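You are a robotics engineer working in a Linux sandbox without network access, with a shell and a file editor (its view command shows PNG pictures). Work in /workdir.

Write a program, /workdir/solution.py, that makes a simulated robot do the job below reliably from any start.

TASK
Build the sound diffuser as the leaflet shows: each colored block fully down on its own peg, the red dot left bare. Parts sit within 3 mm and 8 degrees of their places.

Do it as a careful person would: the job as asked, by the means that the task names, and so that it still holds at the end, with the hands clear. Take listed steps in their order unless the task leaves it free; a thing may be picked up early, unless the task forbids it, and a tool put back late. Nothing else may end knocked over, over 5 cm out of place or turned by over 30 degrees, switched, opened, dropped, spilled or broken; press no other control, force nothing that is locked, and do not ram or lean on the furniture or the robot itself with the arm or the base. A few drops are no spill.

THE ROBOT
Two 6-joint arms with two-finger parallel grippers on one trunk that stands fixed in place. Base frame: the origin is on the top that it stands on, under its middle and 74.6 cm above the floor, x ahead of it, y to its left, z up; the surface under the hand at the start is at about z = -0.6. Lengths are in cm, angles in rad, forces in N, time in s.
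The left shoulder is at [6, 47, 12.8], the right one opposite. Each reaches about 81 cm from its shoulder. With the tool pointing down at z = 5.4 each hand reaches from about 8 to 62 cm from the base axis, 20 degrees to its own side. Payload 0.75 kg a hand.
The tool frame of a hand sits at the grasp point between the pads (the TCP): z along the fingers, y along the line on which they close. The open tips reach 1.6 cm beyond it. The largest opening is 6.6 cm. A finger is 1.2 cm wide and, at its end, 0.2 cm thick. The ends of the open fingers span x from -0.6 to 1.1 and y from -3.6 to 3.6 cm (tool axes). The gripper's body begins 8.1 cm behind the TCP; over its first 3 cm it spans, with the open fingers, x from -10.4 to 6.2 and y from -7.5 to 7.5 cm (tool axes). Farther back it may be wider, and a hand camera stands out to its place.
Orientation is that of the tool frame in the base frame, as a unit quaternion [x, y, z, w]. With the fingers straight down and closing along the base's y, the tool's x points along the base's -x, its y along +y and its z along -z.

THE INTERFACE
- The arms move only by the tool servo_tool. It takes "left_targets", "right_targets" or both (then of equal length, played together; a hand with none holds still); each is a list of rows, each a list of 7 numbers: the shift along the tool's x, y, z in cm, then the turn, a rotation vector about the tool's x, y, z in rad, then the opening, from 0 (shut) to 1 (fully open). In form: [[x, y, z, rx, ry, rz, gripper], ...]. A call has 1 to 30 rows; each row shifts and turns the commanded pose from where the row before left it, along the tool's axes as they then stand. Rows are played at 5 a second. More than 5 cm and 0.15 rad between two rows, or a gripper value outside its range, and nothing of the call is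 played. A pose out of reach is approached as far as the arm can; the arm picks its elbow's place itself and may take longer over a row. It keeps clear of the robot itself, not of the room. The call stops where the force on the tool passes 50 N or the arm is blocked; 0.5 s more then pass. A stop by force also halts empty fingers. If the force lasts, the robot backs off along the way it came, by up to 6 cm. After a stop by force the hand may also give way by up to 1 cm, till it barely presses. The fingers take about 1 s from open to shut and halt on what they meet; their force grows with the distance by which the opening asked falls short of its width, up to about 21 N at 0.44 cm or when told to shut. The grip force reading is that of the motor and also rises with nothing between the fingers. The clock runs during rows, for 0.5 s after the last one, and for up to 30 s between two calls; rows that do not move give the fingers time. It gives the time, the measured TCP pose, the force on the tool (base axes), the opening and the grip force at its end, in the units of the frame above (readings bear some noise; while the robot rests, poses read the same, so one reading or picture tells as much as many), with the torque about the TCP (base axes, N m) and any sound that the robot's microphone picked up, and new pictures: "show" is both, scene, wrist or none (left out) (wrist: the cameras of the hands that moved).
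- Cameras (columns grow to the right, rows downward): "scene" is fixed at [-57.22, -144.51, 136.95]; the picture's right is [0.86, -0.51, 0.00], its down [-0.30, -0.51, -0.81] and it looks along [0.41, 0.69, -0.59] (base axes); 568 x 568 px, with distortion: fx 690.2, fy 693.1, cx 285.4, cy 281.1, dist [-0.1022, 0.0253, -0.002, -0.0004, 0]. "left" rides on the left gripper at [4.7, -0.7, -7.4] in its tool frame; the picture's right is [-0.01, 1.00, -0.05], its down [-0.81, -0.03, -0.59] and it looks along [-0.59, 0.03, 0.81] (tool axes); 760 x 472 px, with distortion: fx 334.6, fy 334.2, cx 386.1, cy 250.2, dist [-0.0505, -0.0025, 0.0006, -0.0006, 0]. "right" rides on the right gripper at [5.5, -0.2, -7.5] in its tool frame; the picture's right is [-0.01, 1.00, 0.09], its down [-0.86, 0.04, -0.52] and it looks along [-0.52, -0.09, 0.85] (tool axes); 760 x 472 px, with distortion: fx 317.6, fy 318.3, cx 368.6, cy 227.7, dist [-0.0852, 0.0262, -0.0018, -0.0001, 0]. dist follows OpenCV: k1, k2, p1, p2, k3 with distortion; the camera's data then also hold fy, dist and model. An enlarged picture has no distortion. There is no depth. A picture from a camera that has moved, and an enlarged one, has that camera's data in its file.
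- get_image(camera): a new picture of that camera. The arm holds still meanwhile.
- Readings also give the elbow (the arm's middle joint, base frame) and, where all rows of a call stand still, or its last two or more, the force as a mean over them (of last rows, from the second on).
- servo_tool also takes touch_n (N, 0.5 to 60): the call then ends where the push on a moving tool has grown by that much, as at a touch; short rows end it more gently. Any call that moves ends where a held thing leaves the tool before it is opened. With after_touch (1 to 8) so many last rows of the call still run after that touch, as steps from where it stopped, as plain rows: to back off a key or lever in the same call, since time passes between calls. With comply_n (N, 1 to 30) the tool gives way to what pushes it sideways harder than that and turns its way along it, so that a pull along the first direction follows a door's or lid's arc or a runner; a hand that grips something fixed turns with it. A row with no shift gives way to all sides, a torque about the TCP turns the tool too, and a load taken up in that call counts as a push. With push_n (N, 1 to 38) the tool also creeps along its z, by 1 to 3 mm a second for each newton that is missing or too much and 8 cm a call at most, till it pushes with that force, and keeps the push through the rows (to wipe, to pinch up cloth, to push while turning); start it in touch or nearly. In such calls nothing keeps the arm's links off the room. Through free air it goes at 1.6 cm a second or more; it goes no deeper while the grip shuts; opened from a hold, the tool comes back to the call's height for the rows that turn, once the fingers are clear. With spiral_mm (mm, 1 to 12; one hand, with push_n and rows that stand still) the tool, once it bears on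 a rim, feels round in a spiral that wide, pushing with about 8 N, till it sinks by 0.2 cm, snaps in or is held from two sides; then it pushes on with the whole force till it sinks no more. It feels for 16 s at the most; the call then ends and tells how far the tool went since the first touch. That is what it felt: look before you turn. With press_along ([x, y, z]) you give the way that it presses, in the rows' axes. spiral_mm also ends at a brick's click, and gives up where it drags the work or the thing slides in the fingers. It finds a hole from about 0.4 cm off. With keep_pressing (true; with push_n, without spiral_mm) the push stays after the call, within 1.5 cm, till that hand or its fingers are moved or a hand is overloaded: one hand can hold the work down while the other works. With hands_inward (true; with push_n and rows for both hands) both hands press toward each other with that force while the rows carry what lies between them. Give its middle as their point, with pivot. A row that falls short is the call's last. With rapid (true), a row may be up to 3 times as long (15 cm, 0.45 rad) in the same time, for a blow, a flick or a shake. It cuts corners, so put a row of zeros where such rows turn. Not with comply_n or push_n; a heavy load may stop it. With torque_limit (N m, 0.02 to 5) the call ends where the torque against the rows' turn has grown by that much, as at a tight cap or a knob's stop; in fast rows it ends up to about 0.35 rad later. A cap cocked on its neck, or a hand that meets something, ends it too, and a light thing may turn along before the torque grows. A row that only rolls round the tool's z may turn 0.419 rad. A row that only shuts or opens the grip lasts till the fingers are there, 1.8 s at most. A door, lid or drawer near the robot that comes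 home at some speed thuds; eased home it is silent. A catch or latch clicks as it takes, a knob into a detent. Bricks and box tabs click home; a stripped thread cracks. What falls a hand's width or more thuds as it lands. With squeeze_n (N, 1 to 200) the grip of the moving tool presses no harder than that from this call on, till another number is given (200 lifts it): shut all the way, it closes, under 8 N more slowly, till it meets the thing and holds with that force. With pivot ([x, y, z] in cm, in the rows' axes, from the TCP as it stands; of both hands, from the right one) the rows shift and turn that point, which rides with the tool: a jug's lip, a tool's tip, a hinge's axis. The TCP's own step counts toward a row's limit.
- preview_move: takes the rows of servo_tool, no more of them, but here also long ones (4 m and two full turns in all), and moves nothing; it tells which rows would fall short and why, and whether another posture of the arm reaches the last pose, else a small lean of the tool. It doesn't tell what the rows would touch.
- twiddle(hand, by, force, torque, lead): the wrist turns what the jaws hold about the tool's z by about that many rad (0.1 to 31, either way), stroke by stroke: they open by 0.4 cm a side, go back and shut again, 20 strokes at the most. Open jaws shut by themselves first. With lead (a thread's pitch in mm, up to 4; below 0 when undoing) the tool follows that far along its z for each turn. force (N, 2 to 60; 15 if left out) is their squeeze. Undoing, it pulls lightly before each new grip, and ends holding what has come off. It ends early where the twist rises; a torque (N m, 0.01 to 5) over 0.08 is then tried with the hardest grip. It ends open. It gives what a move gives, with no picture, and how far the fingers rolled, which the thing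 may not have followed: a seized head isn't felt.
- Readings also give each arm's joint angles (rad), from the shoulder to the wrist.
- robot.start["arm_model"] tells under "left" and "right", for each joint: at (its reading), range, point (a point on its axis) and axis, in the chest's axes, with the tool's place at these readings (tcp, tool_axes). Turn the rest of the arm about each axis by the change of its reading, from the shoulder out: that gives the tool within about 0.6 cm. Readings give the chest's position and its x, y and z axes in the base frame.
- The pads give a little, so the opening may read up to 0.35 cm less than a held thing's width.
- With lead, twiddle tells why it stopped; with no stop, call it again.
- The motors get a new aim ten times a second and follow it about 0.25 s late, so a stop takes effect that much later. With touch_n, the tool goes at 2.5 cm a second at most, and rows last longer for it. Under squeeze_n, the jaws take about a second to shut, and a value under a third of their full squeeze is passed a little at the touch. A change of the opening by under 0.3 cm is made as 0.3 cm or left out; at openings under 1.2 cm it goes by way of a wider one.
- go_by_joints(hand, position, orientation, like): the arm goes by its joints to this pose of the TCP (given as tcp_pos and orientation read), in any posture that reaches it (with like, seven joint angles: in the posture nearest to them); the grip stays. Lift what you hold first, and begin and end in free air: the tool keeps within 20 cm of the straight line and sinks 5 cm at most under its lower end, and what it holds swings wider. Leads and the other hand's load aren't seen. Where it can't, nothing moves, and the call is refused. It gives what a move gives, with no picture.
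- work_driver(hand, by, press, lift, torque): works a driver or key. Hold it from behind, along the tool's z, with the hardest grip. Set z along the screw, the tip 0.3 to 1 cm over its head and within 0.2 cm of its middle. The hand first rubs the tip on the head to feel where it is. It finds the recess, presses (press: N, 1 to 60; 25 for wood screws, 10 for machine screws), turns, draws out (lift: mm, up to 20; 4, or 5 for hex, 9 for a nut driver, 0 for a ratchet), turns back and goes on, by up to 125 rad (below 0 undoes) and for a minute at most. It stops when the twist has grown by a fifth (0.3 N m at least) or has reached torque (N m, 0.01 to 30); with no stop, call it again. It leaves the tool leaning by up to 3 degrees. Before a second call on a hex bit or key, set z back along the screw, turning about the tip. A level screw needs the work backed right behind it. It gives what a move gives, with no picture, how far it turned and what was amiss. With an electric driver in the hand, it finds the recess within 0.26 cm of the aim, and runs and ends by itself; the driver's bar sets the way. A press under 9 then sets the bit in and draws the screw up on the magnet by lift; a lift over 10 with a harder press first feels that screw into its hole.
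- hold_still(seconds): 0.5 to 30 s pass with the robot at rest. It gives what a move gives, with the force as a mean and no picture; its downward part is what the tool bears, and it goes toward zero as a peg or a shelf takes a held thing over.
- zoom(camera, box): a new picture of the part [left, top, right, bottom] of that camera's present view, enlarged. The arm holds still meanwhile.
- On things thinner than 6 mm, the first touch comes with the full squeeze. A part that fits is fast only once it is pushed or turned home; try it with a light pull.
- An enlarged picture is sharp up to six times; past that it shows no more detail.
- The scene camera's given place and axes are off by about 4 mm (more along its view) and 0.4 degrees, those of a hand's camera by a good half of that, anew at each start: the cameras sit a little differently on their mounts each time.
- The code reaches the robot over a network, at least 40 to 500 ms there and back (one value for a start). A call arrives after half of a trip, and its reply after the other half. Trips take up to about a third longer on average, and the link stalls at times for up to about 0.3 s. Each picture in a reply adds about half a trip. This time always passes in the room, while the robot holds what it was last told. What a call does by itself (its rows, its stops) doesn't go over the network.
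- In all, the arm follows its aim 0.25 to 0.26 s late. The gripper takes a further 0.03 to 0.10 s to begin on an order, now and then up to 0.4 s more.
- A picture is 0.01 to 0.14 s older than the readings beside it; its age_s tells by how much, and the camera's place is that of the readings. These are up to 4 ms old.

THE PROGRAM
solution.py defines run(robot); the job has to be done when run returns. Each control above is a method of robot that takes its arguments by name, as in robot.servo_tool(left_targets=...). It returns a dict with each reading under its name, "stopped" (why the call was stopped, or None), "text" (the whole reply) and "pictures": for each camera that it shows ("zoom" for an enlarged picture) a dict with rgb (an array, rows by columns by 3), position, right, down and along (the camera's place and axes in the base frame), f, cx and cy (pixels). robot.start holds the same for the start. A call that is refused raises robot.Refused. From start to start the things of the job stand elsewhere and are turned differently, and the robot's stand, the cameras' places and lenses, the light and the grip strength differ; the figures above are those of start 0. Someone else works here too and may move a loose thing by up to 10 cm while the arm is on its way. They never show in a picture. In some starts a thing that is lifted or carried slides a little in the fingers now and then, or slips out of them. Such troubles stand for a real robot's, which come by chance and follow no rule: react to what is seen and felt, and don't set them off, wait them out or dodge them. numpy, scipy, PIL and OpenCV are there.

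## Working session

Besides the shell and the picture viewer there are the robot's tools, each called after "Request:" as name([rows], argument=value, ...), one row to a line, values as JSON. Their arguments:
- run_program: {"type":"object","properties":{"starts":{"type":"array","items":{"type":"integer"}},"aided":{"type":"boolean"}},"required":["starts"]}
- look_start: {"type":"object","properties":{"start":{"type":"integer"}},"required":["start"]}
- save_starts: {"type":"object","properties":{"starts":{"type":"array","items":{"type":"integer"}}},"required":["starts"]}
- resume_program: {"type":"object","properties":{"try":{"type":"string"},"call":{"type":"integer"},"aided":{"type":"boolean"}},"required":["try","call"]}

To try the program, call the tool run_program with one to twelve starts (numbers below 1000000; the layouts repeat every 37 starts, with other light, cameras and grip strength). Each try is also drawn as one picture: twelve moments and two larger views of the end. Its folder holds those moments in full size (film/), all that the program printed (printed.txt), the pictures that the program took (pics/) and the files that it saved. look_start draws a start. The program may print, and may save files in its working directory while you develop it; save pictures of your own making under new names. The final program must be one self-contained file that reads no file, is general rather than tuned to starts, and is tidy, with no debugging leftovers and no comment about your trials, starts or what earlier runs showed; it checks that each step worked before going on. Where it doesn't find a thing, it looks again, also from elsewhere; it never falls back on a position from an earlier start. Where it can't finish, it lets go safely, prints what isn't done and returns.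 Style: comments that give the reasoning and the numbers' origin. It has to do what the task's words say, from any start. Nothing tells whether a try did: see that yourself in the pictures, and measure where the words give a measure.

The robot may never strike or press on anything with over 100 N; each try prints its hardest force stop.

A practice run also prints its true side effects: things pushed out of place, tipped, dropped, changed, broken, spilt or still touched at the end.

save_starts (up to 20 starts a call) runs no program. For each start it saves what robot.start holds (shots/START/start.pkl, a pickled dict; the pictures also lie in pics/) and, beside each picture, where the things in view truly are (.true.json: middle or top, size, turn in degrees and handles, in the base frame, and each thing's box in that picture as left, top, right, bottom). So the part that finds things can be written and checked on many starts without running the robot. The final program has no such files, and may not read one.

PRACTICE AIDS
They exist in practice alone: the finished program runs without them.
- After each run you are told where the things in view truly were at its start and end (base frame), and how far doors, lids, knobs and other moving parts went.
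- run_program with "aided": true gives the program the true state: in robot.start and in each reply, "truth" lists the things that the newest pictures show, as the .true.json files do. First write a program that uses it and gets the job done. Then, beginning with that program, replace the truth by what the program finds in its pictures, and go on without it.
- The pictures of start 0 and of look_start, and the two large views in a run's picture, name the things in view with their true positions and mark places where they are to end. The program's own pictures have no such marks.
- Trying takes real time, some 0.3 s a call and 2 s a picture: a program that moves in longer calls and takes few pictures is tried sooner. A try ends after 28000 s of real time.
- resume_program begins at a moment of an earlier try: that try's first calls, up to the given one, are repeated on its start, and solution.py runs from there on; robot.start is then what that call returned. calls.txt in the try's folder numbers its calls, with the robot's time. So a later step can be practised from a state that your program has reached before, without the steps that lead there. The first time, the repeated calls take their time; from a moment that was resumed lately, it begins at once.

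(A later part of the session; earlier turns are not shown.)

Request:
run_program(starts=[0,20], aided=true)

```text
start 0: the program ran to its end; ended at 6 s after 6 calls; force stops 0; side effects: none; picture: runs/003_start0/film.png
truly, at the start (base frame, cm): diffuser panel middle [28.8, 12.6, 1.1], turned -94.0 degrees; cream block middle [19.9, 28.8, 1.2], turned -176.0 degrees; cream block middle [11.6, -16.9, 1.2], turned 76.0 degrees; cream block middle [20.1, -1.4, 1.2], turned -49.0 degrees; cream block middle [8.4, 24.0, 1.2], turned 35.0 degrees; orange block middle [25.4, -12.4, 2.4], turned 157.0 degrees; orange block middle [37.1, -16.8, 2.4], turned -110.0 degrees; orange block middle [30.7, -7.2, 2.4], turned 96.0 degrees; orange block middle [28.1, 39.8, 2.4], turned 71.0 degrees; teal block middle [44.2, 11.9, 3.7], turned -168.0 degrees; teal block middle [50.4, -18.1, 3.7], turned -102.0 degrees; teal block middle [43.8, 27.9, 3.7], turned -64.0 degrees; teal block middle [46.1, 35.0, 3.7], turned -62.0 degrees; brown block middle [47.7, 19.8, 4.9], turned -7.0 degrees; brown block middle [37.0, -6.9, 4.9], turned -150.0 degrees; brown block middle [43.3, -2.4, 4.9], turned -108.0 degrees
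truly, at the end (base frame, cm): diffuser panel middle [28.8, 12.6, 1.1], turned -94.0 degrees; cream block middle [19.9, 28.8, 1.2], turned -176.0 degrees; cream block middle [11.6, -16.9, 1.2], turned 76.0 degrees; cream block middle [20.1, -1.4, 1.2], turned -49.0 degrees; cream block middle [8.4, 24.0, 1.2], turned 35.0 degrees; orange block middle [25.4, -12.4, 2.4], turned 157.0 degrees; orange block middle [37.1, -16.8, 2.4], turned -110.0 degrees; orange block middle [30.7, -7.2, 2.4], turned 96.0 degrees; orange block middle [28.1, 39.8, 2.4], turned 71.0 degrees; teal block middle [44.2, 11.9, 3.7], turned -168.0 degrees; teal block middle [50.4, -18.1, 3.7], turned -102.0 degrees; teal block middle [43.8, 27.9, 3.7], turned -64.0 degrees; teal block middle [46.1, 35.0, 3.7], turned -62.0 degrees; brown block middle [47.7, 19.8, 4.9], turned -7.0 degrees; brown block middle [37.0, -6.9, 4.9], turned -150.0 degrees; brown block middle [43.3, -2.4, 4.9], turned -108.0 degrees
32]), 'f': 3993.6, 'cx': 350.2, 'cy': 197.9, 'age_s': 0.046, 'rgb': (568, 568, 3)}
[{'name': 'diffuser panel', 'centre': [28.8, 12.6, 1.1], 'size': [19.9, 19.9, 3.3], 'yaw': -94.0, 'tilt': 0, 'foot_top_z': [-0.6, 2.7]}, {'name': 'cream block', 'centre': [19.9, 28.8, 1.2], 'size': [4.0, 4.0, 3.5], 'yaw': -176.0, 'tilt': 0, 'foot_top_z': [-0.6, 2.9]}, {'name': 'cream block', 'centre': [11.6, -16.9, 1.2], 'size': [4.0, 4.0, 3.5], 'yaw': 76.0, 'tilt': 0, 'foot_top_z': [-0.6, 2.9]}, {'name': 'cream block', 'centre': [20.1, -1.4, 1.2], 'size': [4.0, 4.0, 3.5], 'yaw': -49.0, 'tilt': 0, 'foot_top_z': [-0.6, 2.9]}, {'name': 'cream block', 'centre': [8.4, 24.0, 1.2], 'size': [4.0, 4.0, 3.5], 'yaw': 35.0, 'tilt': 0, 'foot_top_z': [-0.6, 2.9]}, {'name': 'orange block', 'centre': [25.4, -12.4, 2.4], 'size':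 [4.0, 4.0, 6.0], 'yaw': 157.0, 'tilt': 0, 'foot_top_z': [-0.6, 5.4]}, {'name': 'orange block', 'centre': [37.1, -16.8, 2.4], 'size': [4.0, 4.0, 6.0], 'yaw': -110.0, 'tilt': 0, 'foot_top_z': [-0.6, 5.4]}, {'name': 'orange block', 'centre': [30.7, -7.2, 2.4], 'size': [4.0, 4.0, 6.0], 'yaw': 96.0, 'tilt': 0, 'foot_top_z': [-0.6, 5.4]}, {'name': 'orange block', 'centre': [28.1, 39.8, 2.4], 'size': [4.0, 4.0, 6.0], 'yaw': 71.0, 'tilt': 0, 'foot_top_z': [-0.6, 5.4]}, {'name': 'teal block', 'centre': [44.2, 11.9, 3.7], 'size': [4.0, 4.0, 8.6], 'yaw': -168.0, 'tilt': 0, 'foot_top_z': [-0.6, 8.0]}, {'name': 'teal block', 'centre': [50.4, -18.1, 3.7], 'size': [4.0, 4.0, 8.6], 'yaw': -102.0, 'tilt': 0, 'foot_top_z': [-0.6, 8.0]}, {'name': 'teal block', 'centre': [43.8, 27.9, 3.7], 'size': [4.0, 4.0, 8.6], 'yaw': -64.0, 'tilt': 0, 'foot_top_z': [-0.6, 8.0]}, {'name': 'teal block', 'centre': [46.1, 35.0, 3.7], 'size': [4.0, 4.0, 8.6], 'yaw': -62.0, 'tilt': 0, 'foot_top_z': [-0.6, 8.0]}, {'name': 'brown block', 'centre': [47.7, 19.8, 4.9], 'size': [4.0, 4.0, 11.1], 'yaw': -7.0, 'tilt': 0, 'foot_top_z': [-0.6, 10.5]}, {'name': 'brown block', 'centre': [37.0, -6.9, 4.9], 'size': [4.0, 4.0, 11.1], 'yaw': -150.0, 'tilt': 0, 'foot_top_z': [-0.6, 10.5]}, {'name': 'brown block', 'centre': [43.3, -2.4, 4.9], 'size': [4.0, 4.0, 11.1], 'yaw': -108.0, 'tilt': 0, 'foot_top_z': [-0.6, 10.5]}]
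2.31 times; it has an f, cx and cy of its own {'position': array([27.16, 49.4 , 38.97]), 'right': array([8.000e-04, 9.995e-01, 3.350e-02]), 'down': array([ 0.8117, -0.0202,  0.5838]), 'along': array([ 0.5841,  0.0267, -0.8112]), 'f': 771.7, 'cx': 345.9, 'cy': 355.9, 'age_s': 0.025, 'rgb': (473, 760, 3)}

start 20: the program ran to its end; ended at 5 s after 6 calls; force stops 0; side effects: none; picture: runs/003_start20/film.png
truly, at the start (base frame, cm): diffuser panel middle [38.8, 8.2, 1.6], turned -87.0 degrees; cream block middle [12.0, 9.9, 1.7], turned 152.0 degrees; cream block middle [7.8, -7.4, 1.7], turned 103.0 degrees; cream block middle [29.0, -8.8, 1.7], turned -40.0 degrees; cream block middle [34.1, 37.7, 1.7], turned -78.0 degrees; orange block middle [27.6, 22.7, 3.0], turned -148.0 degrees; orange block middle [31.7, -19.5, 3.0], turned -108.0 degrees; orange block middle [34.5, -12.6, 3.0], turned -87.0 degrees; orange block middle [48.1, 32.5, 3.0], turned -103.0 degrees; teal block middle [37.5, 25.0, 4.2], turned -114.0 degrees; teal block middle [41.0, -22.3, 4.2], turned 18.0 degrees; teal block middle [42.9, -14.2, 4.2], turned 132.0 degrees; teal block middle [47.6, -19.8, 4.2], turned 168.0 degrees; brown block middle [47.7, 23.7, 5.5], turned 5.0 degrees; brown block middle [42.0, 30.1, 5.5], turned 91.0 degrees; brown block middle [46.8, -7.9, 5.5], turned -62.0 degrees
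truly, at the end (base frame, cm): diffuser panel middle [38.8, 8.2, 1.6], turned -87.0 degrees; cream block middle [12.0, 9.9, 1.7], turned 152.0 degrees; cream block middle [7.8, -7.4, 1.7], turned 103.0 degrees; cream block middle [29.0, -8.8, 1.7], turned -40.0 degrees; cream block middle [34.1, 37.7, 1.7], turned -78.0 degrees; orange block middle [27.6, 22.7, 3.0], turned -148.0 degrees; orange block middle [31.7, -19.5, 3.0], turned -108.0 degrees; orange block middle [34.5, -12.6, 3.0], turned -87.0 degrees; orange block middle [48.1, 32.5, 3.0], turned -103.0 degrees; teal block middle [37.5, 25.0, 4.2], turned -114.0 degrees; teal block middle [41.0, -22.3, 4.2], turned 18.0 degrees; teal block middle [42.9, -14.2, 4.2], turned 132.0 degrees; teal block middle [47.6, -19.8, 4.2], turned 168.0 degrees; brown block middle [47.7, 23.7, 5.5], turned 5.0 degrees; brown block middle [42.0, 30.1, 5.5], turned 91.0 degrees; brown block middle [46.8, -7.9, 5.5], turned -62.0 degrees
ray([ 0.2505, -0.2328, -0.9397]), 'f': 1756.4, 'cx': 343.4, 'cy': 72.2, 'age_s': 0.136, 'rgb': (568, 568, 3)}
[{'name': 'diffuser panel', 'centre': [38.8, 8.2, 1.6], 'size': [19.8, 19.8, 3.3], 'yaw': -87.0, 'tilt': 0, 'foot_top_z': [0.0, 3.3]}, {'name': 'cream block', 'centre': [12.0, 9.9, 1.7], 'size': [4.0, 4.0, 3.5], 'yaw': 152.0, 'tilt': 0, 'foot_top_z': [0.0, 3.5]}, {'name': 'cream block', 'centre': [7.8, -7.4, 1.7], 'size': [4.0, 4.0, 3.5], 'yaw': 103.0, 'tilt': 0, 'foot_top_z': [0.0, 3.5]}, {'name': 'cream block', 'centre': [29.0, -8.8, 1.7], 'size': [4.0, 4.0, 3.5], 'yaw': -40.0, 'tilt': 0, 'foot_top_z': [0.0, 3.5]}, {'name': 'cream block', 'centre': [34.1, 37.7, 1.7], 'size': [4.0, 4.0, 3.5], 'yaw': -78.0, 'tilt': 0, 'foot_top_z': [0.0, 3.5]}, {'name': 'orange block', 'centre': [27.6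, 22.7, 3.0], 'size': [4.0, 4.0, 6.0], 'yaw': -148.0, 'tilt': 0, 'foot_top_z': [0.0, 6.0]}, {'name': 'orange block', 'centre': [31.7, -19.5, 3.0], 'size': [4.0, 4.0, 6.0], 'yaw': -108.0, 'tilt': 0, 'foot_top_z': [0.0, 6.0]}, {'name': 'orange block', 'centre': [34.5, -12.6, 3.0], 'size': [4.0, 4.0, 6.0], 'yaw': -87.0, 'tilt': 0, 'foot_top_z': [0.0, 6.0]}, {'name': 'orange block', 'centre': [48.1, 32.5, 3.0], 'size': [4.0, 4.0, 6.0], 'yaw': -103.0, 'tilt': 0, 'foot_top_z': [0.0, 6.0]}, {'name': 'teal block', 'centre': [37.5, 25.0, 4.2], 'size': [4.0, 4.0, 8.5], 'yaw': -114.0, 'tilt': 0, 'foot_top_z': [0.0, 8.5]}, {'name': 'teal block', 'centre': [41.0, -22.3, 4.2], 'size': [4.0, 4.0, 8.5], 'yaw': 18.0, 'tilt': 0, 'foot_top_z': [0.0, 8.5]}, {'name': 'teal block', 'centre': [42.9, -14.2, 4.2], 'size': [4.0, 4.0, 8.5], 'yaw': 132.0, 'tilt': 0, 'foot_top_z': [0.0, 8.5]}, {'name': 'teal block', 'centre': [47.6, -19.8, 4.2], 'size': [4.0, 4.0, 8.5], 'yaw': 168.0, 'tilt': 0, 'foot_top_z': [0.0, 8.5]}, {'name': 'brown block', 'centre': [47.7, 23.7, 5.5], 'size': [4.0, 4.0, 11.0], 'yaw': 5.0, 'tilt': 0, 'foot_top_z': [0.0, 11.0]}, {'name': 'brown block', 'centre': [42.0, 30.1, 5.5], 'size': [4.0, 4.0, 11.0], 'yaw': 91.0, 'tilt': 0, 'foot_top_z': [0.0, 11.0]}, {'name': 'brown block', 'centre': [46.8, -7.9, 5.5], 'size': [4.0, 4.0, 11.0], 'yaw': -62.0, 'tilt': 0, 'foot_top_z': [0.0, 11.0]}]
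2.29 times; it has an f, cx and cy of its own {'position': array([26.95, 49.46, 39.01]), 'right': array([-0.0301,  0.9989,  0.0364]), 'down': array([0.7963, 0.0019, 0.605 ]), 'along': array([ 0.6042,  0.0473, -0.7955]), 'f': 695.6, 'cx': 339.3, 'cy': 314.7, 'age_s': 0.131, 'rgb': (473, 760, 3)}
```

```bash
cd /workdir; ls -R runs/003_start0; cut -c1-420 runs/003_start0/printed.txt; cat runs/003_start0/calls.txt
```

```text
runs/003_start0:
calls.txt
film
film.png
pics
printed.txt
solution.py

runs/003_start0/film:
00_0s.png
01_0s.png
02_0s.png
03_4s.png
04_4s.png
05_4s.png
06_4s.png
07_4s.png
08_4s.png
09_6s.png
10_6s.png
11_6s.png

runs/003_start0/pics:
000_left.json
000_left.png
000_right.json
000_right.png
000_scene.json
000_scene.png
002_left.json
002_left.png
002_right.json
002_right.png
002_scene.json
002_scene.png
003_zoom.json
003_zoom.png
004_zoom.json
004_zoom.png
005_zoom.json
005_zoom.png
006_zoom.json
006_zoom.png
['Refused', 'start']
every row is in reach
time: 3.9
left_tcp_pos: [31.83, 50.18, 31.64]
left_orientation: [-0.003, 1.0, -0.004, -0.003]
left_force: [-7.2, -0.7, -9.1]
left_wrist_torque: [0.06, -0.18, 0.05]
left_grip_width: 6.6
left_finger_force: 0.1
left_joint angles: [-0.129, -0.283, 0.0, 1.571, 0.009, 1.861, -0.12]
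left_elbow: [3.42, 46.68, 43.3]
right_tcp_pos: [31.95, -49.9, 31.4]
right_orientation: [0.002, 1.0, 0.007, -0.002]
right_force: [-7.9, 1.3, -7.6]
right_wrist_torque: [-0.09, -0.27, -0.03]
right_grip_width: 6.6
right_finger_force: 0.1
right_joint angles: [-0.122, -0.284, 0.0, 1.581, 0.014, 1.85, -0.117]
right_elbow: [3.28, -46.69, 43.28]
left joints allow a turn about the tool's z of: [2.793, -3.142]
right joints allow a turn about the tool's z of: [3.142, -2.793]
chest position: [0.01, 0.0, 12.8]
chest axes: [[1.0, 0.0, 0.0], [0.0, 1.0, 0.0], [0.0, 0.0, 1.0]]
dict_keys(['stopped', 'text', 'time', 'left_tcp_pos', 'left_orientation', 'left_force', 'left_wrist_torque', 'left_grip_width', 'left_finger_force', 'left_joint angles', 'left_elbow', 'right_tcp_pos', 'right_orientation', 'right_force', 'right_wrist_torque', 'right_grip_width', 'right_finger_force', 'right_joint angles', 'right_elbow', "left joints allow a turn about the tool's z of", "right joints allow a turn about
[{'name': 'diffuser panel', 'centre': [28.8, 12.6, 1.1], 'size': [19.9, 19.9, 3.3], 'yaw': -94.0, 'tilt': 0, 'foot_top_z': [-0.6, 2.7]}, {'name': 'cream block', 'centre': [19.9, 28.8, 1.2], 'size': [4.0, 4.0, 3.5], 'yaw': -176.0, 'tilt': 0, 'foot_top_z': [-0.6, 2.9]}, {'name': 'cream block', 'centre': [11.6, -16.9, 1.2], 'size': [4.0, 4.0, 3.5], 'yaw': 76.0, 'tilt': 0, 'foot_top_z': [-0.6, 2.9]}, {'name': 'cream bloc
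3.29 times; it has an f, cx and cy of its own {'position': array([ -57.22, -144.51,  136.95]), 'right': array([ 0.861 , -0.5086,  0.    ]), 'down': array([-0.3017, -0.5107, -0.8051]), 'along': array([ 0.4095,  0.6932, -0.5932]), 'f': 2273.0, 'cx': 14.3, 'cy': 429.6, 'age_s': 0.023, 'rgb': (568, 568, 3)}
[{'name': 'diffuser panel', 'centre': [28.8, 12.6, 1.1], 'size': [19.9, 19.9, 3.3], 'yaw': -94.0, 'tilt': 0, 'foot_top_z': [-0.6, 2.7]}, {'name': 'cream block', 'centre': [19.9, 28.8, 1.2], 'size': [4.0, 4.0, 3.5], 'yaw': -176.0, 'tilt': 0, 'foot_top_z': [-0.6, 2.9]}, {'name': 'cream block', 'centre': [11.6, -16.9, 1.2], 'size': [4.0, 4.0, 3.5], 'yaw': 76.0, 'tilt': 0, 'foot_top_z': [-0.6, 2.9]}, {'name': 'cream bloc
7.53 times; it has an f, cx and cy of its own {'position': array([ -57.22, -144.51,  136.95]), 'right': array([ 0.861 , -0.5086,  0.    ]), 'down': array([-0.3017, -0.5107, -0.8051]), 'along': array([ 0.4095,  0.6932, -0.5932]), 'f': 5198.9, 'cx': -351.1, 'cy': 363.3, 'age_s': 0.03, 'rgb': (568, 568, 3)}
[{'name': 'diffuser panel', 'centre': [28.8, 12.6, 1.1], 'size': [19.9, 19.9, 3.3], 'yaw': -94.0, 'tilt': 0, 'foot_top_z': [-0.6, 2.7]}, {'name': 'cream block', 'centre': [19.9, 28.8, 1.2], 'size': [4.0, 4.0, 3.5], 'yaw': -176.0, 'tilt': 0, 'foot_top_z': [-0.6, 2.9]}, {'name': 'cream block', 'centre': [11.6, -16.9, 1.2], 'size': [4.0, 4.0, 3.5], 'yaw': 76.0, 'tilt': 0, 'foot_top_z': [-0.6, 2.9]}, {'name': 'cream bloc
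5.79 times; it has an f, cx and cy of its own {'position': array([ -57.22, -144.51,  136.95]), 'right': array([ 0.861 , -0.5086,  0.    ]), 'down': array([-0.3017, -0.5107, -0.8051]), 'along': array([ 0.4095,  0.6932, -0.5932]), 'f': 3993.6, 'cx': 350.2, 'cy': 197.9, 'age_s': 0.046, 'rgb': (568, 568, 3)}
[{'name': 'diffuser panel', 'centre': [28.8, 12.6, 1.1], 'size': [19.9, 19.9, 3.3], 'yaw': -94.0, 'tilt': 0, 'foot_top_z': [-0.6, 2.7]}, {'name': 'cream block', 'centre': [19.9, 28.8, 1.2], 'size': [4.0, 4.0, 3.5], 'yaw': -176.0, 'tilt': 0, 'foot_top_z': [-0.6, 2.9]}, {'name': 'cream block', 'centre': [11.6, -16.9, 1.2], 'size': [4.0, 4.0, 3.5], 'yaw': 76.0, 'tilt': 0, 'foot_top_z': [-0.6, 2.9]}, {'name': 'cream bloc
2.31 times; it has an f, cx and cy of its own {'position': array([27.16, 49.4 , 38.97]), 'right': array([8.000e-04, 9.995e-01, 3.350e-02]), 'down': array([ 0.8117, -0.0202,  0.5838]), 'along': array([ 0.5841,  0.0267, -0.8112]), 'f': 771.7, 'cx': 345.9, 'cy': 355.9, 'age_s': 0.025, 'rgb': (473, 760, 3)}
1 0.2 s preview_move
2 3.9 s servo_tool
3 4.5 s zoom
4 4.8 s zoom
5 5.2 s zoom
6 5.5 s zoom
```

View /workdir/runs/003_start0/film.png

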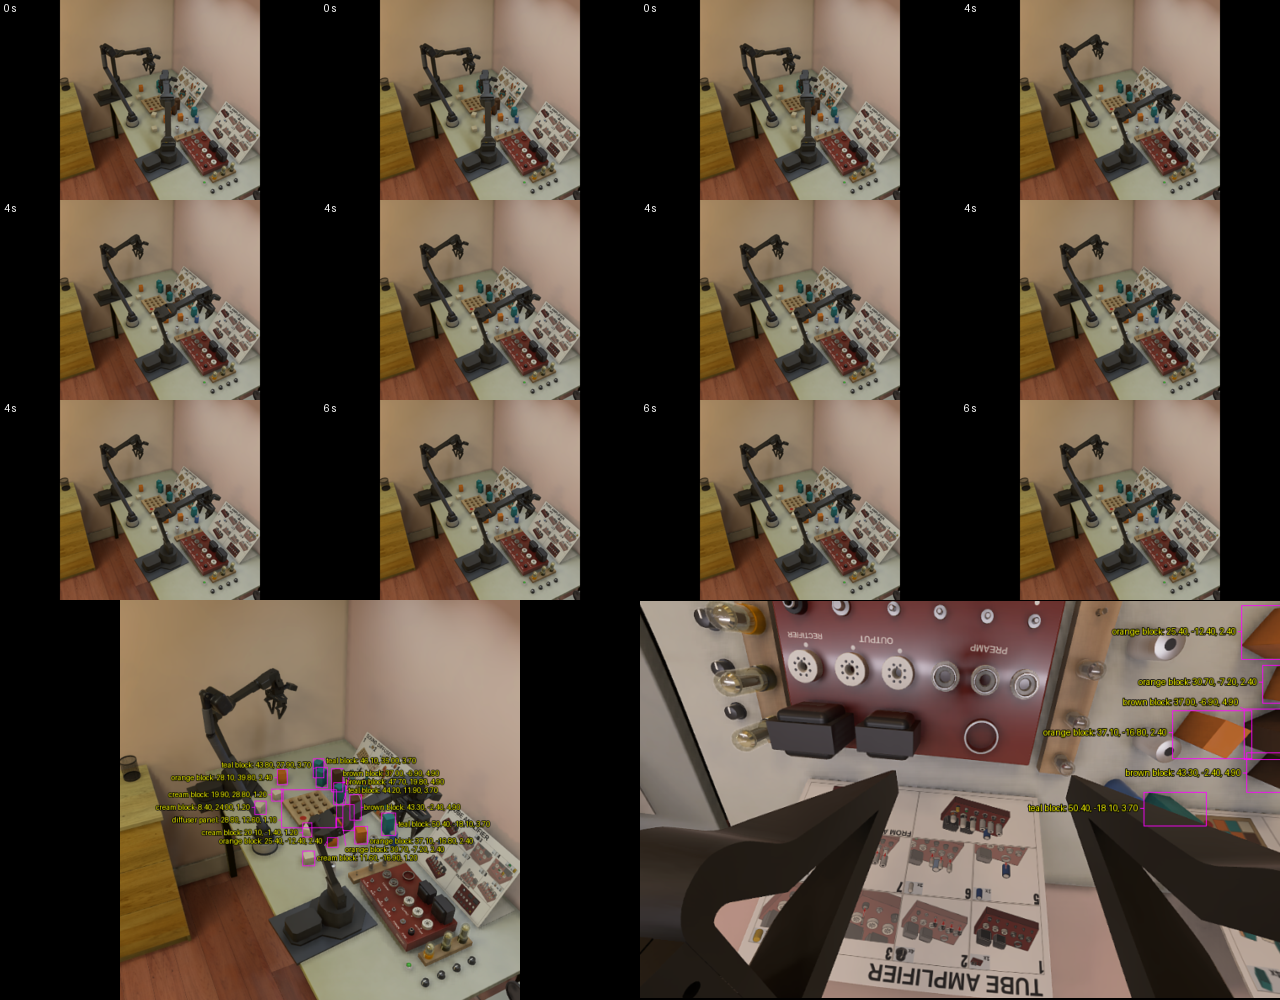

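```bash
cd /workdir; cat > tmp/mont.py <<'E'
import sys,cv2,numpy as np
out,nc=sys.argv[1],int(sys.argv[2]); fs=sys.argv[3:]
ims=[cv2.imread(f) for f in fs]
h=max(i.shape[0] for i in ims); w=max(i.shape[1] for i in ims)
nr=(len(ims)+nc-1)//nc
M=np.zeros((nr*h,nc*w,3),np.uint8)
for k,(i,f) in enumerate(zip(ims,fs)):
    r,c=divmod(k,nc); cv2.putText(i,f.split('/')[-1],(3,12),0,0.4,(0,255,255),1); M[r*h:r*h+i.shape[0],c*w:c*w+i.shape[1]]=i
if M.shape[1]>1900: M=cv2.resize(M,None,fx=1900/M.shape[1],fy=1900/M.shape[1],interpolation=cv2.INTER_AREA)
cv2.imwrite(out,M)
E
python3 tmp/mont.py tmp/a.png 3 runs/003_start20/pics/00[345]_zoom.png
```

```text
(no output)
```

View /workdir/tmp/a.png

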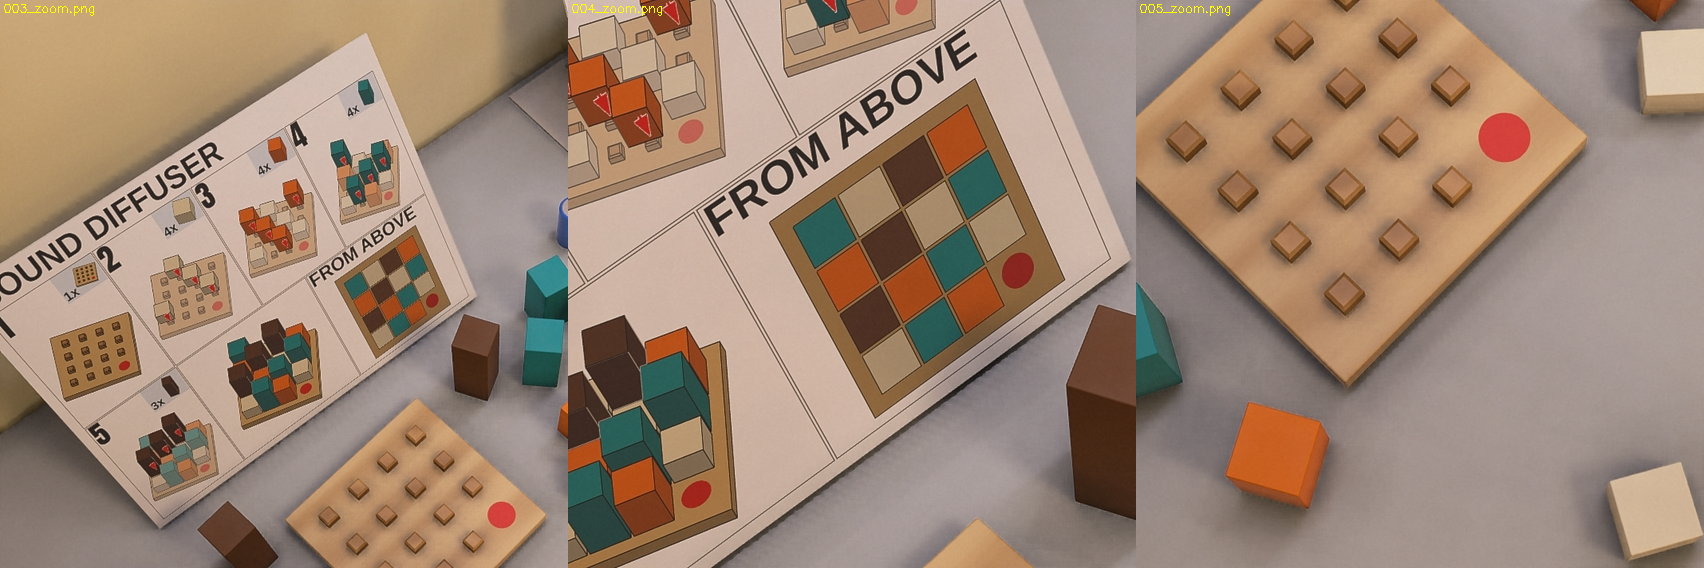

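```bash
cd /workdir; python3 tmp/mont.py tmp/a.png 3 shots/{1,3,4,5,8,9}/pics/000_left.png shots/{4,9,13,17,18,21}/pics/000_right.png
python3 - <<'E'
import pickle,numpy as np
from scipy.spatial.transform import Rotation as Rot
np.set_printoptions(precision=2,suppress=True,linewidth=150)
A=[]
for s in range(40):
    d=pickle.load(open(f'shots/{s}/start.pkl','rb'))
    for h in('left','right'):
        c=d['pictures'][h];R=Rot.from_quat(d[h+'_orientation']).as_matrix();p=np.array(d[h+'_tcp_pos'])
        a=R.T@c['along']
        pit=np.degrees(np.arctan2(-a[0],a[2]))
        A.append([*(R.T@(c['position']-p)),pit,np.degrees(a[1]),c['f'],c['cx'],c['cy'],pit-np.degrees(np.arctan(c['cy']/c['f'])),c['dist'][0],*c['rgb'].shape[:2]])
A=np.array(A);print(A.min(0));print(A.mean(0));print(A.max(0))
E
```

```text
[  4.36  -0.99  -7.56  30.18  -5.28 236.4  357.2  221.8  -11.32  -0.1  472.   760.  ]
[  4.98  -0.09  -7.2   34.88   0.33 298.42 379.61 236.59  -3.69  -0.06 472.   760.  ]
[  5.6    0.77  -6.9   39.95   5.86 395.9  402.8  250.2    3.83  -0.03 472.   760.  ]
```

View /workdir/tmp/a.png

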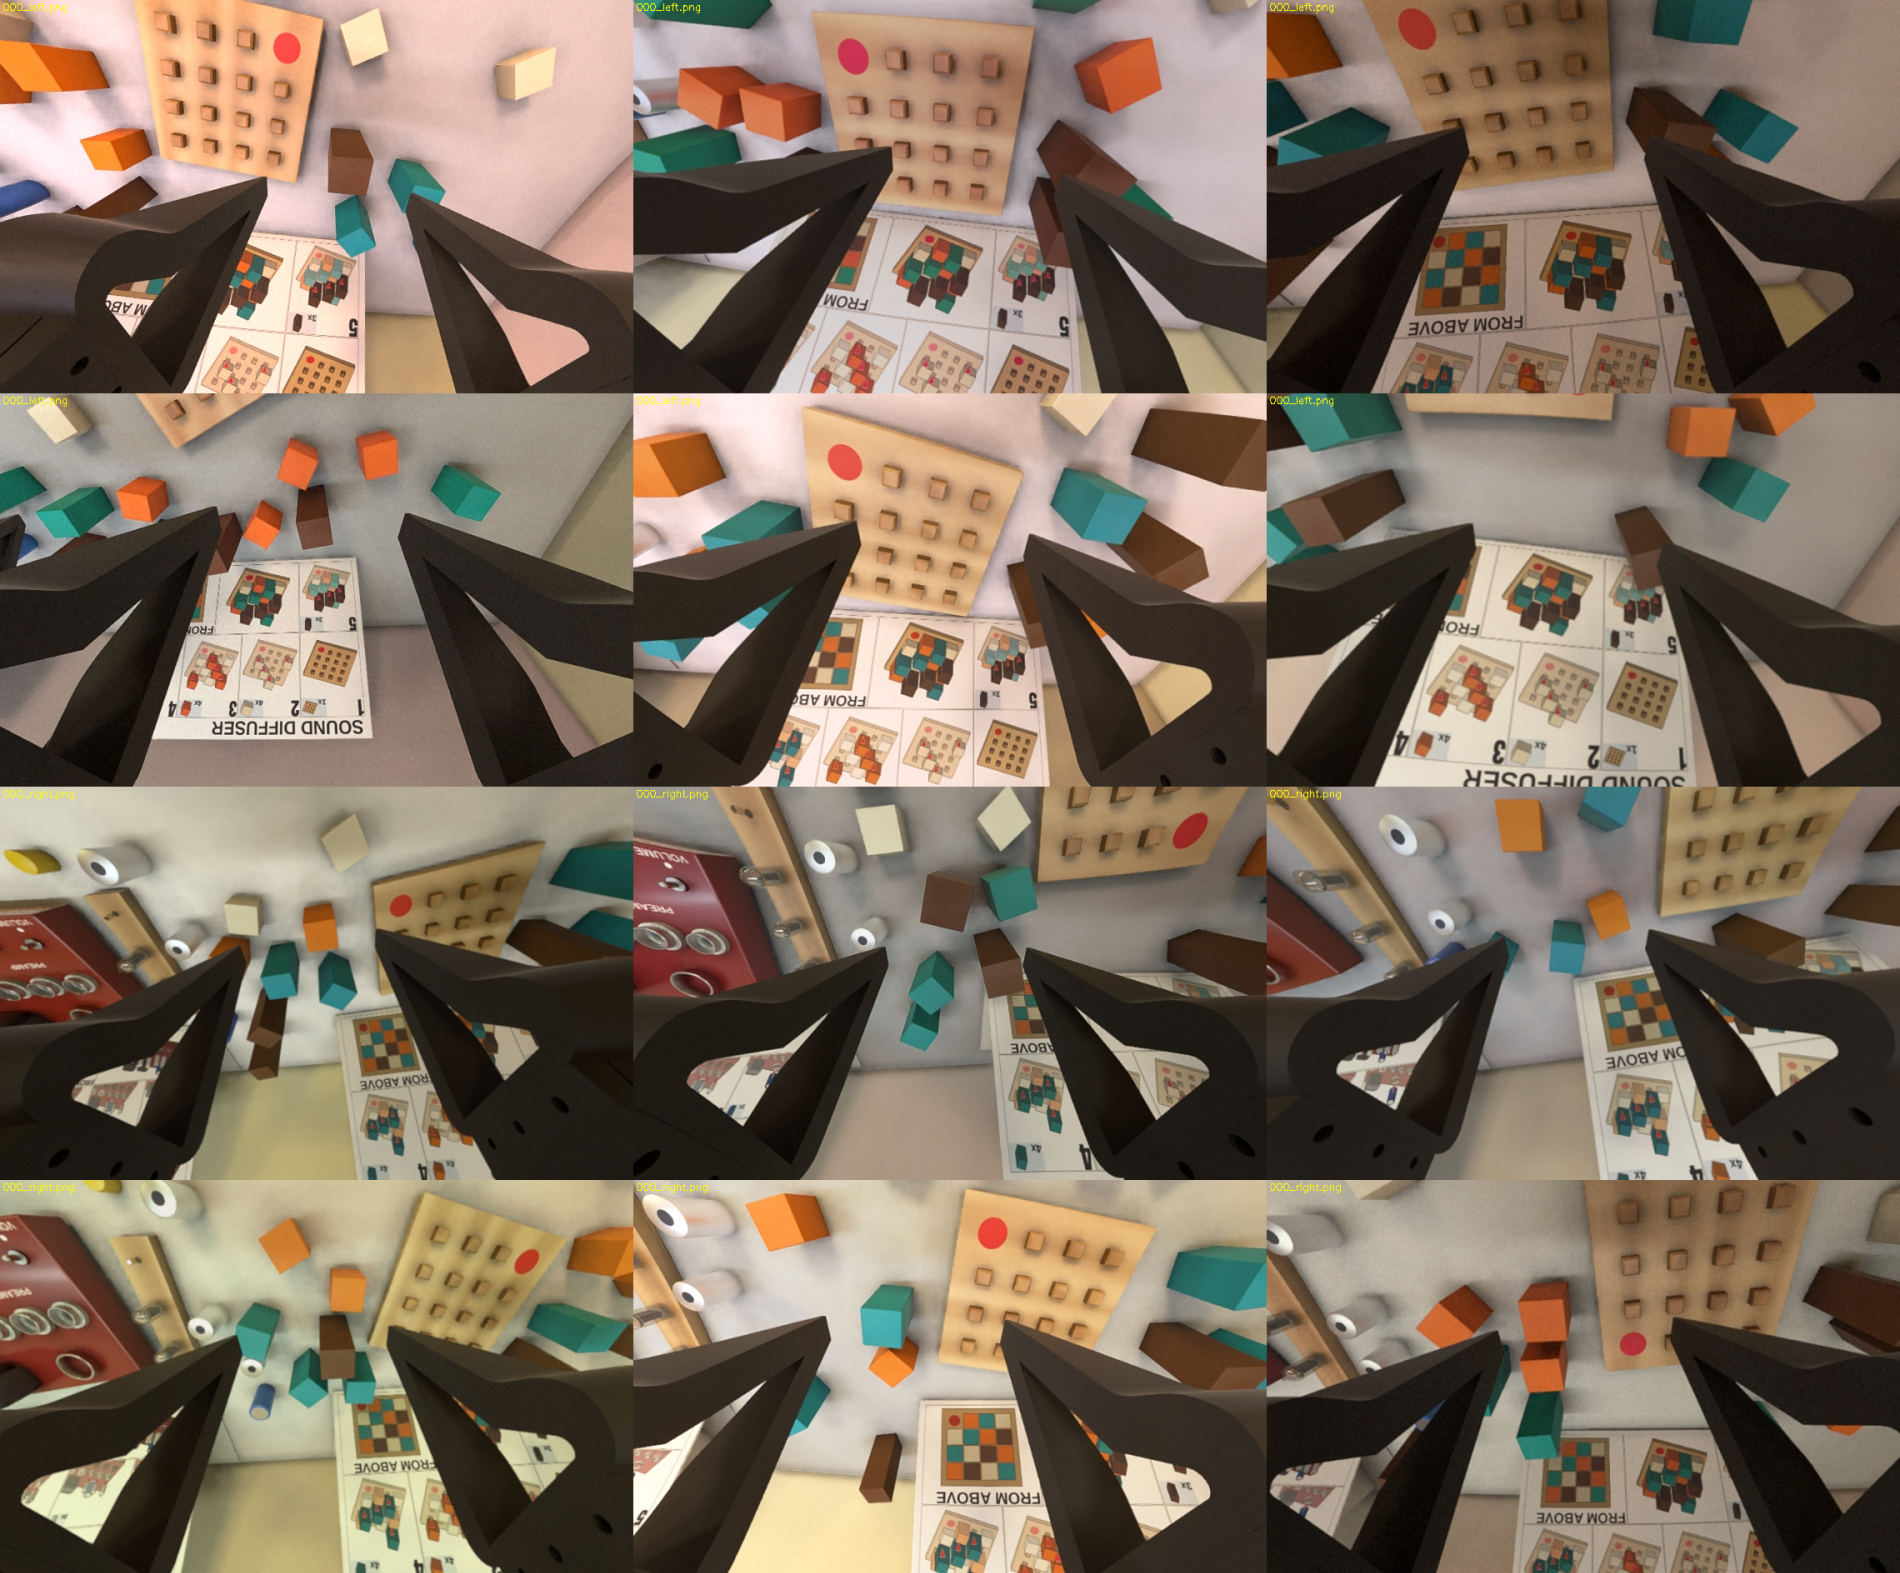

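```bash
cd /workdir; mkdir -p src exp; cat > exp/base0.py <<'E'
import numpy as np, cv2, pickle
from scipy.spatial.transform import Rotation as Rot
np.set_printoptions(precision=2,suppress=True,linewidth=150)
DOWN=np.diag([-1.,1,-1])
def rv(v): return Rot.from_rotvec(v).as_matrix()
def lg(R): return Rot.from_matrix(R).as_rotvec()
def project(cam,P):
    R=np.array([cam['right'],cam['down'],cam['along']]); q=(np.atleast_2d(P)-cam['position'])@R.T
    x=q[:,0]/q[:,2]; y=q[:,1]/q[:,2]
    d=cam.get('dist')
    if d is not None:
        r2=x*x+y*y; k=1+d[0]*r2+d[1]*r2*r2
        x,y=x*k+2*d[2]*x*y+d[3]*(r2+2*x*x), y*k+d[2]*(r2+2*y*y)+2*d[3]*x*y
    return np.stack([x*cam['f']+cam['cx'],y*cam.get('fy',cam['f'])+cam['cy']],1)
LOG=[]
def log(tag,r,**k):
    d={a:b for a,b in r.items() if a!='pictures'}; d['tag']=tag; d['pictures']=r.get('pictures',{}); d.update(k); LOG.append(d)
def dump(): pickle.dump(LOG,open('log.pkl','wb'))
class Arm:
    def __init__(s,robot,h):
        s.robot=robot;s.h=h;s.read(robot.start);s.cp=s.p.copy();s.cR=s.R.copy();s.g=1.
    def read(s,r):
        s.r=r;s.p=np.array(r[s.h+'_tcp_pos']);s.R=Rot.from_quat(r[s.h+'_orientation']).as_matrix();s.f=np.array(r[s.h+'_force'])
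    def go(s,p,R=None,g=None,tag='',step=3.,rest=0,n=None,**k):
        p=np.array(p,float);R=s.cR if R is None else R;s.g=s.g if g is None else g
        w=lg(s.cR.T@R);n=n or int(max(1,np.ceil(np.linalg.norm(p-s.cp)/step),np.ceil(np.linalg.norm(w)/0.12)))
        out=[];Q=s.cR
        for i in range(n):
            out.append([float(x) for x in (*(Q.T@(p-s.cp)/n),*(w/n),s.g)]);Q=Q@rv(w/n)
        out+=[[0,0,0,0,0,0,s.g]]*rest
        while len(out)>30:
            s.robot.servo_tool(**{s.h+'_targets':out[:30]});out=out[30:]
        r=s.robot.servo_tool(**{s.h+'_targets':out},**k)
        s.cp=p;s.cR=R;s.read(r);log(tag,r,h=s.h,cp=p,cR=R)
        print(tag,r['time'],'cmd',p,'err',s.p-p,np.degrees(lg(s.R@R.T)),'F',s.f,r[s.h+'_grip_width'],r['stopped'] or '')
        return r
def zoom_at(robot,c,w,tag=''):
    cam=robot.start['pictures']['scene'];u=project(cam,np.array(c,float))[0]
    h=w*cam['f']/((np.array(c)-cam['position'])@cam['along'])
    z=robot.zoom(camera='scene',box=[int(max(0,u[0]-h)),int(max(0,u[1]-h)),int(min(567,u[0]+h)),int(min(567,u[1]+h))]);log(tag,z);return z
E
cat exp/base0.py - > solution.py <<'E'
def run(robot):
    log('start',robot.start)
    L=Arm(robot,'left');R=Arm(robot,'right')
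    R.go([30,-60,32],DOWN)
    cam=robot.start['pictures']['scene'];C=np.array([25,15,22.])
    v=C-cam['position'];v/=np.linalg.norm(v)
    z=np.array([0,0,-1.]);z-=v*(v@z);z/=np.linalg.norm(z)
    R0=np.array([-v,np.cross(z,-v),z]).T
    for g in (1,0.6):
        for a in (0,-np.pi/2):
            L.go(C,R0@rv([0,0,-a]),g=g,rest=3,tag='shape');zoom_at(robot,L.p-6*L.R[:,2],12,'shape')
    L.go([28,14,15],DOWN,g=1,tag='home',show='wrist')
    for i in range(3): L.go(L.cp,tag='zero')
    for ax in range(3):
        for sg in (1,-1):
            for i in range(5): L.go(L.cp+sg*0.1*np.eye(3)[ax],tag='small')
    for g in (0.7,0.6,0.5,0):
        L.go(L.cp,g=g,tag='grip',show='wrist')
    for yaw in (0,-1,-2,-3,-1.5,1,0):
        for z,t in((10,0),(18,0.4)):
            Q=rv([0,0,yaw])@DOWN@rv([0,t,0])
            L.go(np.array([29.3,13.7,z])+(4-14*t)*Q[:,0]*[1,1,0],Q,g=1,tag='cal',show='wrist',rest=1)
    dump()
E
```

```text
(no output)
```

Request:
run_program(starts=[13])

```text
start 13: the program ran to its end; ended at 101 s after 61 calls; force stops 0; side effects: none; picture: runs/004_start13/film.png
truly, at the start (base frame, cm): diffuser panel middle [29.3, 13.7, 1.4], turned -88.0 degrees; cream block middle [12.8, 11.3, 1.5], turned -24.0 degrees; cream block middle [4.6, -10.2, 1.5], turned -174.0 degrees; cream block middle [9.8, -1.7, 1.5], turned 109.0 degrees; cream block middle [5.3, 33.4, 1.5], turned -171.0 degrees; orange block middle [15.2, 27.6, 2.7], turned -173.0 degrees; orange block middle [37.3, -2.8, 2.7], turned -75.0 degrees; orange block middle [27.7, -10.8, 2.7], turned -7.0 degrees; orange block middle [22.6, 41.1, 2.7], turned -7.0 degrees; teal block middle [40.9, -18.1, 3.9], turned 135.0 degrees; teal block middle [15.4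, -10.8, 3.9], turned 105.0 degrees; teal block middle [40.2, -8.4, 3.9], turned -106.0 degrees; teal block middle [26.3, -2.6, 3.9], turned -121.0 degrees; brown block middle [42.8, 15.9, 5.0], turned 26.0 degrees; brown block middle [40.9, 32.6, 5.0], turned -103.0 degrees; brown block middle [33.2, 32.0, 5.0], turned -87.0 degrees
truly, at the end (base frame, cm): diffuser panel middle [29.3, 13.7, 1.4], turned -88.0 degrees; cream block middle [12.8, 11.3, 1.5], turned -24.0 degrees; cream block middle [4.6, -10.2, 1.5], turned -174.0 degrees; cream block middle [9.8, -1.7, 1.5], turned 109.0 degrees; cream block middle [5.3, 33.4, 1.5], turned -171.0 degrees; orange block middle [15.2, 27.6, 2.7], turned -173.0 degrees; orange block middle [37.3, -2.8, 2.7], turned -75.0 degrees; orange block middle [27.7, -10.8, 2.7], turned -7.0 degrees; orange block middle [22.6, 41.1, 2.7], turned -7.0 degrees; teal block middle [40.9, -18.1, 3.9], turned 135.0 degrees; teal block middle [15.4, -10.8, 3.9], turned 105.0 degrees; teal block middle [40.2, -8.4, 3.9], turned -106.0 degrees; teal block middle [26.3, -2.6, 3.9], turned -121.0 degrees; brown block middle [42.8, 15.9, 5.0], turned 26.0 degrees; brown block middle [40.9, 32.6, 5.0], turned -103.0 degrees; brown block middle [33.2, 32.0, 5.0], turned -87.0 degrees
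  0.18 -0.41] [0.46 0.11 0.  ] F [-2.3  4.4 -5. ] 6.6 
small 52.6 cmd [28.  14.  15.4] err [ 0.06  0.17 -0.47] [0.57 0.11 0.  ] F [-3.3  4.2 -5.8] 6.6 
small 53.6 cmd [28.  14.  15.5] err [ 0.04  0.19 -0.44] [0.57 0.23 0.  ] F [-2.6  3.3 -5.3] 6.6 
small 54.6 cmd [28.  14.  15.4] err [ 0.04  0.19 -0.34] [0.57 0.23 0.  ] F [-1.   2.6 -4. ] 6.6 
small 55.6 cmd [28.  14.  15.3] err [ 0.05  0.18 -0.24] [0.57 0.11 0.  ] F [ 0.8 -0.2  0.2] 6.6 
small 56.7 cmd [28.  14.  15.2] err [ 0.06  0.16 -0.14] [0.57 0.11 0.  ] F [ 0.6 -0.8  0.7] 6.6 
small 57.8 cmd [28.  14.  15.1] err [ 0.1   0.11 -0.05] [0.34 0.   0.  ] F [ 1.8 -1.5  0.9] 6.6 
small 58.8 cmd [28. 14. 15.] err [0.17 0.02 0.03] [ 0.11 -0.23  0.  ] F [ 3.5 -4.4  4. ] 6.6 
grip 60.2 cmd [28. 14. 15.] err [0.17 0.01 0.03] [ 0.11 -0.23  0.  ] F [ 3.1 -2.8  2.2] 4.6 
grip 61.5 cmd [28. 14. 15.] err [0.17 0.01 0.03] [ 0.11 -0.23  0.  ] F [ 1.7 -2.2  1.6] 4.0 
grip 62.9 cmd [28. 14. 15.] err [0.17 0.01 0.03] [ 0.23 -0.23  0.11] F [ 3.  -1.5  1.4] 3.3 
grip 64.4 cmd [28. 14. 15.] err [0.17 0.02 0.03] [ 0.23 -0.23  0.11] F [ 1.8 -3.2  2.3] 0.0 
cal 66.0 cmd [25.3 13.7 10. ] err [ 0.17 -0.02  0.35] [-0.23 -0.57 -0.23] F [ 0.5 -0.6  4.9] 6.6 
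cal 68.0 cmd [30.77 13.7  18.  ] err [0.08 0.08 0.01] [ 0.22 -0.19 -0.05] F [-9.7 10.3 -4.6] 6.6 
cal 70.9 cmd [27.14 17.07 10.  ] err [ 0.12  0.04 -0.39] [0.73 0.38 0.17] F [ 8.7 -9.3 -0.8] 6.6 
cal 72.9 cmd [30.1  12.46 18.  ] err [0.07 0.1  0.11] [-0.13 -0.28  0.27] F [-9.8 13.2 -5.5] 6.6 
cal 75.8 cmd [30.96 17.34 10.  ] err [ 0.07 -0.02 -0.43] [ 0.9   0.3  -0.16] F [  8.8 -11.5   0. ] 6.6 
cal 77.8 cmd [28.69 12.36 18.  ] err [-0.01  0.08  0.09] [-0.13 -0.05 -0.09] F [-4.9 13.1 -4.8] 6.6 
cal 80.8 cmd [33.26 14.26 10.  ] err [ 0.16 -0.03  0.32] [-0.08 -0.47  0.15] F [ 2.7 -3.2  5.1] 6.6 
cal 82.8 cmd [27.84 13.49 18.  ] err [ 0.1  -0.16 -0.41] [ 0.59 -0.04 -0.04] F [ 6.  -9.9 -1.5] 6.6 
cal 86.6 cmd [29.02 17.69 10.  ] err [ 0.05 -0.04  0.35] [ 0.01 -0.16 -0.25] F [ 0.3 -1.8  3.3] 6.6 
cal 88.6 cmd [29.4  12.23 18.  ] err [0.1  0.07 0.12] [ 0.02 -0.07 -0.02] F [-7.2 13.8 -5.4] 6.6 
cal 94.0 cmd [27.14 10.33 10.  ] err [ 0.12  0.06 -0.52] [1.01 0.55 0.09] F [  8.9 -13.8  -0.2] 6.6 
cal 95.9 cmd [30.1  14.94 18.  ] err [ 0.24 -0.04 -0.42] [0.6  0.05 0.31] F [ 7.9 -7.  -1.7] 6.6 
cal 99.0 cmd [25.3 13.7 10. ] err [ 0.16 -0.04  0.55] [-0.34 -0.46  0.34] F [ 1.6 -2.1  5.2] 6.6 
cal 100.9 cmd [30.77 13.7  18.  ] err [0.06 0.14 0.2 ] [ 0.02 -0.55  0.11] F [-10.    9.8  -3.7] 6.6
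```

```bash
cd /workdir; sed -n 6,33p runs/004_start13/printed.txt | cut -c1-100; ls runs/004_start13; python3 tmp/mont.py tmp/a.png 2 runs/004_start13/pics/*zoom.png
```

```text
home 24.6 cmd [28. 14. 15.] err [0.08 0.22 0.04] [ 0.   -0.11 -0.11] F [-6.4  8.5 -3.8] 6.6 
zero 25.7 cmd [28. 14. 15.] err [0.09 0.23 0.04] [ 0.11 -0.23 -0.11] F [-3.4  6.3 -0.8] 6.6 
zero 26.8 cmd [28. 14. 15.] err [0.09 0.23 0.04] [ 0.11 -0.23 -0.11] F [-3.5  5.7 -2.2] 6.6 
zero 27.8 cmd [28. 14. 15.] err [0.09 0.23 0.04] [ 0.11 -0.23 -0.11] F [-3.5  6.1 -2.5] 6.6 
small 28.8 cmd [28.1 14.  15. ] err [0.01 0.19 0.06] [ 0.11 -0.23 -0.11] F [-5.5 10.5 -3.1] 6.6 
small 29.9 cmd [28.2 14.  15. ] err [-0.06  0.14  0.1 ] [ 0.   -0.23 -0.11] F [-6.5 10.  -3. ] 6.6 
small 30.9 cmd [28.3 14.  15. ] err [-0.12  0.09  0.11] [ 0.   -0.34 -0.11] F [-7.3 10.2 -3.7] 6.6 
small 31.9 cmd [28.4 14.  15. ] err [-0.16  0.13  0.01] [ 0.11 -0.23 -0.11] F [-5.7  9.  -2.1] 6.6 
small 33.0 cmd [28.5 14.  15. ] err [-0.18  0.12  0.03] [ 0.11 -0.23 -0.11] F [-6.3  9.1 -3.5] 6.6 
small 34.0 cmd [28.4 14.  15. ] err [-0.05  0.09  0.03] [ 0.11 -0.23 -0.11] F [-5.   7.  -2.3] 6.6 
small 35.0 cmd [28.3 14.  15. ] err [0.05 0.09 0.03] [ 0.11 -0.23 -0.11] F [-4.7  7.6 -2.4] 6.6 
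small 36.0 cmd [28.2 14.  15. ] err [0.15 0.09 0.04] [ 0.11 -0.23  0.  ] F [-1.8  3.  -0.4] 6.6 
small 37.0 cmd [28.1 14.  15. ] err [0.14 0.06 0.02] [ 0.11 -0.23  0.  ] F [ 1.1 -1.6  1.5] 6.6 
small 38.1 cmd [28. 14. 15.] err [0.23 0.06 0.  ] [ 0.11 -0.23  0.  ] F [ 4.5 -5.7  2.6] 6.6 
small 39.1 cmd [28.  14.1 15. ] err [ 0.23 -0.04  0.  ] [ 0.11 -0.23  0.  ] F [ 4.2 -4.7  2.7] 6.6 
small 40.2 cmd [28.  14.2 15. ] err [ 0.14 -0.04 -0.15] [0.34 0.   0.  ] F [ 6.2 -7.8  3.2] 6.6 
small 41.2 cmd [28.  14.3 15. ] err [ 0.12 -0.11 -0.2 ] [0.34 0.   0.  ] F [ 6.3 -7.7  1.5] 6.6 
small 42.2 cmd [28.  14.4 15. ] err [ 0.06 -0.12 -0.31] [0.57 0.11 0.  ] F [  6.6 -10.6   1.2] 6.6 
small 43.3 cmd [28.  14.5 15. ] err [ 0.01 -0.13 -0.47] [0.69 0.23 0.  ] F [  7.9 -10.6   1.1] 6.6 
small 44.3 cmd [28.  14.4 15. ] err [ 0.01 -0.03 -0.47] [0.69 0.23 0.  ] F [ 4.4 -5.6 -1.4] 6.6 
small 45.4 cmd [28.  14.3 15. ] err [ 0.01  0.07 -0.47] [0.69 0.23 0.  ] F [ 3.1 -5.  -1.9] 6.6 
small 46.4 cmd [28.  14.2 15. ] err [ 0.01  0.17 -0.47] [0.69 0.23 0.  ] F [-0.1 -1.3 -3.4] 6.6 
small 47.4 cmd [28.  14.1 15. ] err [ 0.03  0.24 -0.43] [0.69 0.23 0.  ] F [-2.2  3.9 -4.2] 6.6 
small 48.4 cmd [28. 14. 15.] err [ 0.    0.26 -0.4 ] [0.57 0.23 0.  ] F [-3.   4.6 -4. ] 6.6 
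small 49.5 cmd [28.  14.  15.1] err [ 0.05  0.19 -0.39] [0.34 0.   0.  ] F [-4.1  5.2 -4.7] 6.6 
small 50.5 cmd [28.  14.  15.2] err [ 0.05  0.18 -0.39] [0.46 0.11 0.  ] F [-2.2  4.6 -6.1] 6.6 
small 51.5 cmd [28.  14.  15.3] err [ 0.06  0.18 -0.41] [0.46 0.11 0.  ] F [-2.3  4.4 -5. ] 6.6 
small 52.6 cmd [28.  14.  15.4] err [ 0.06  0.17 -0.47] [0.57 0.11 0.  ] F [-3.3  4.2 -5.8] 6.6 
calls.txt
film
film.png
log.pkl
pics
printed.txt
solution.py
```

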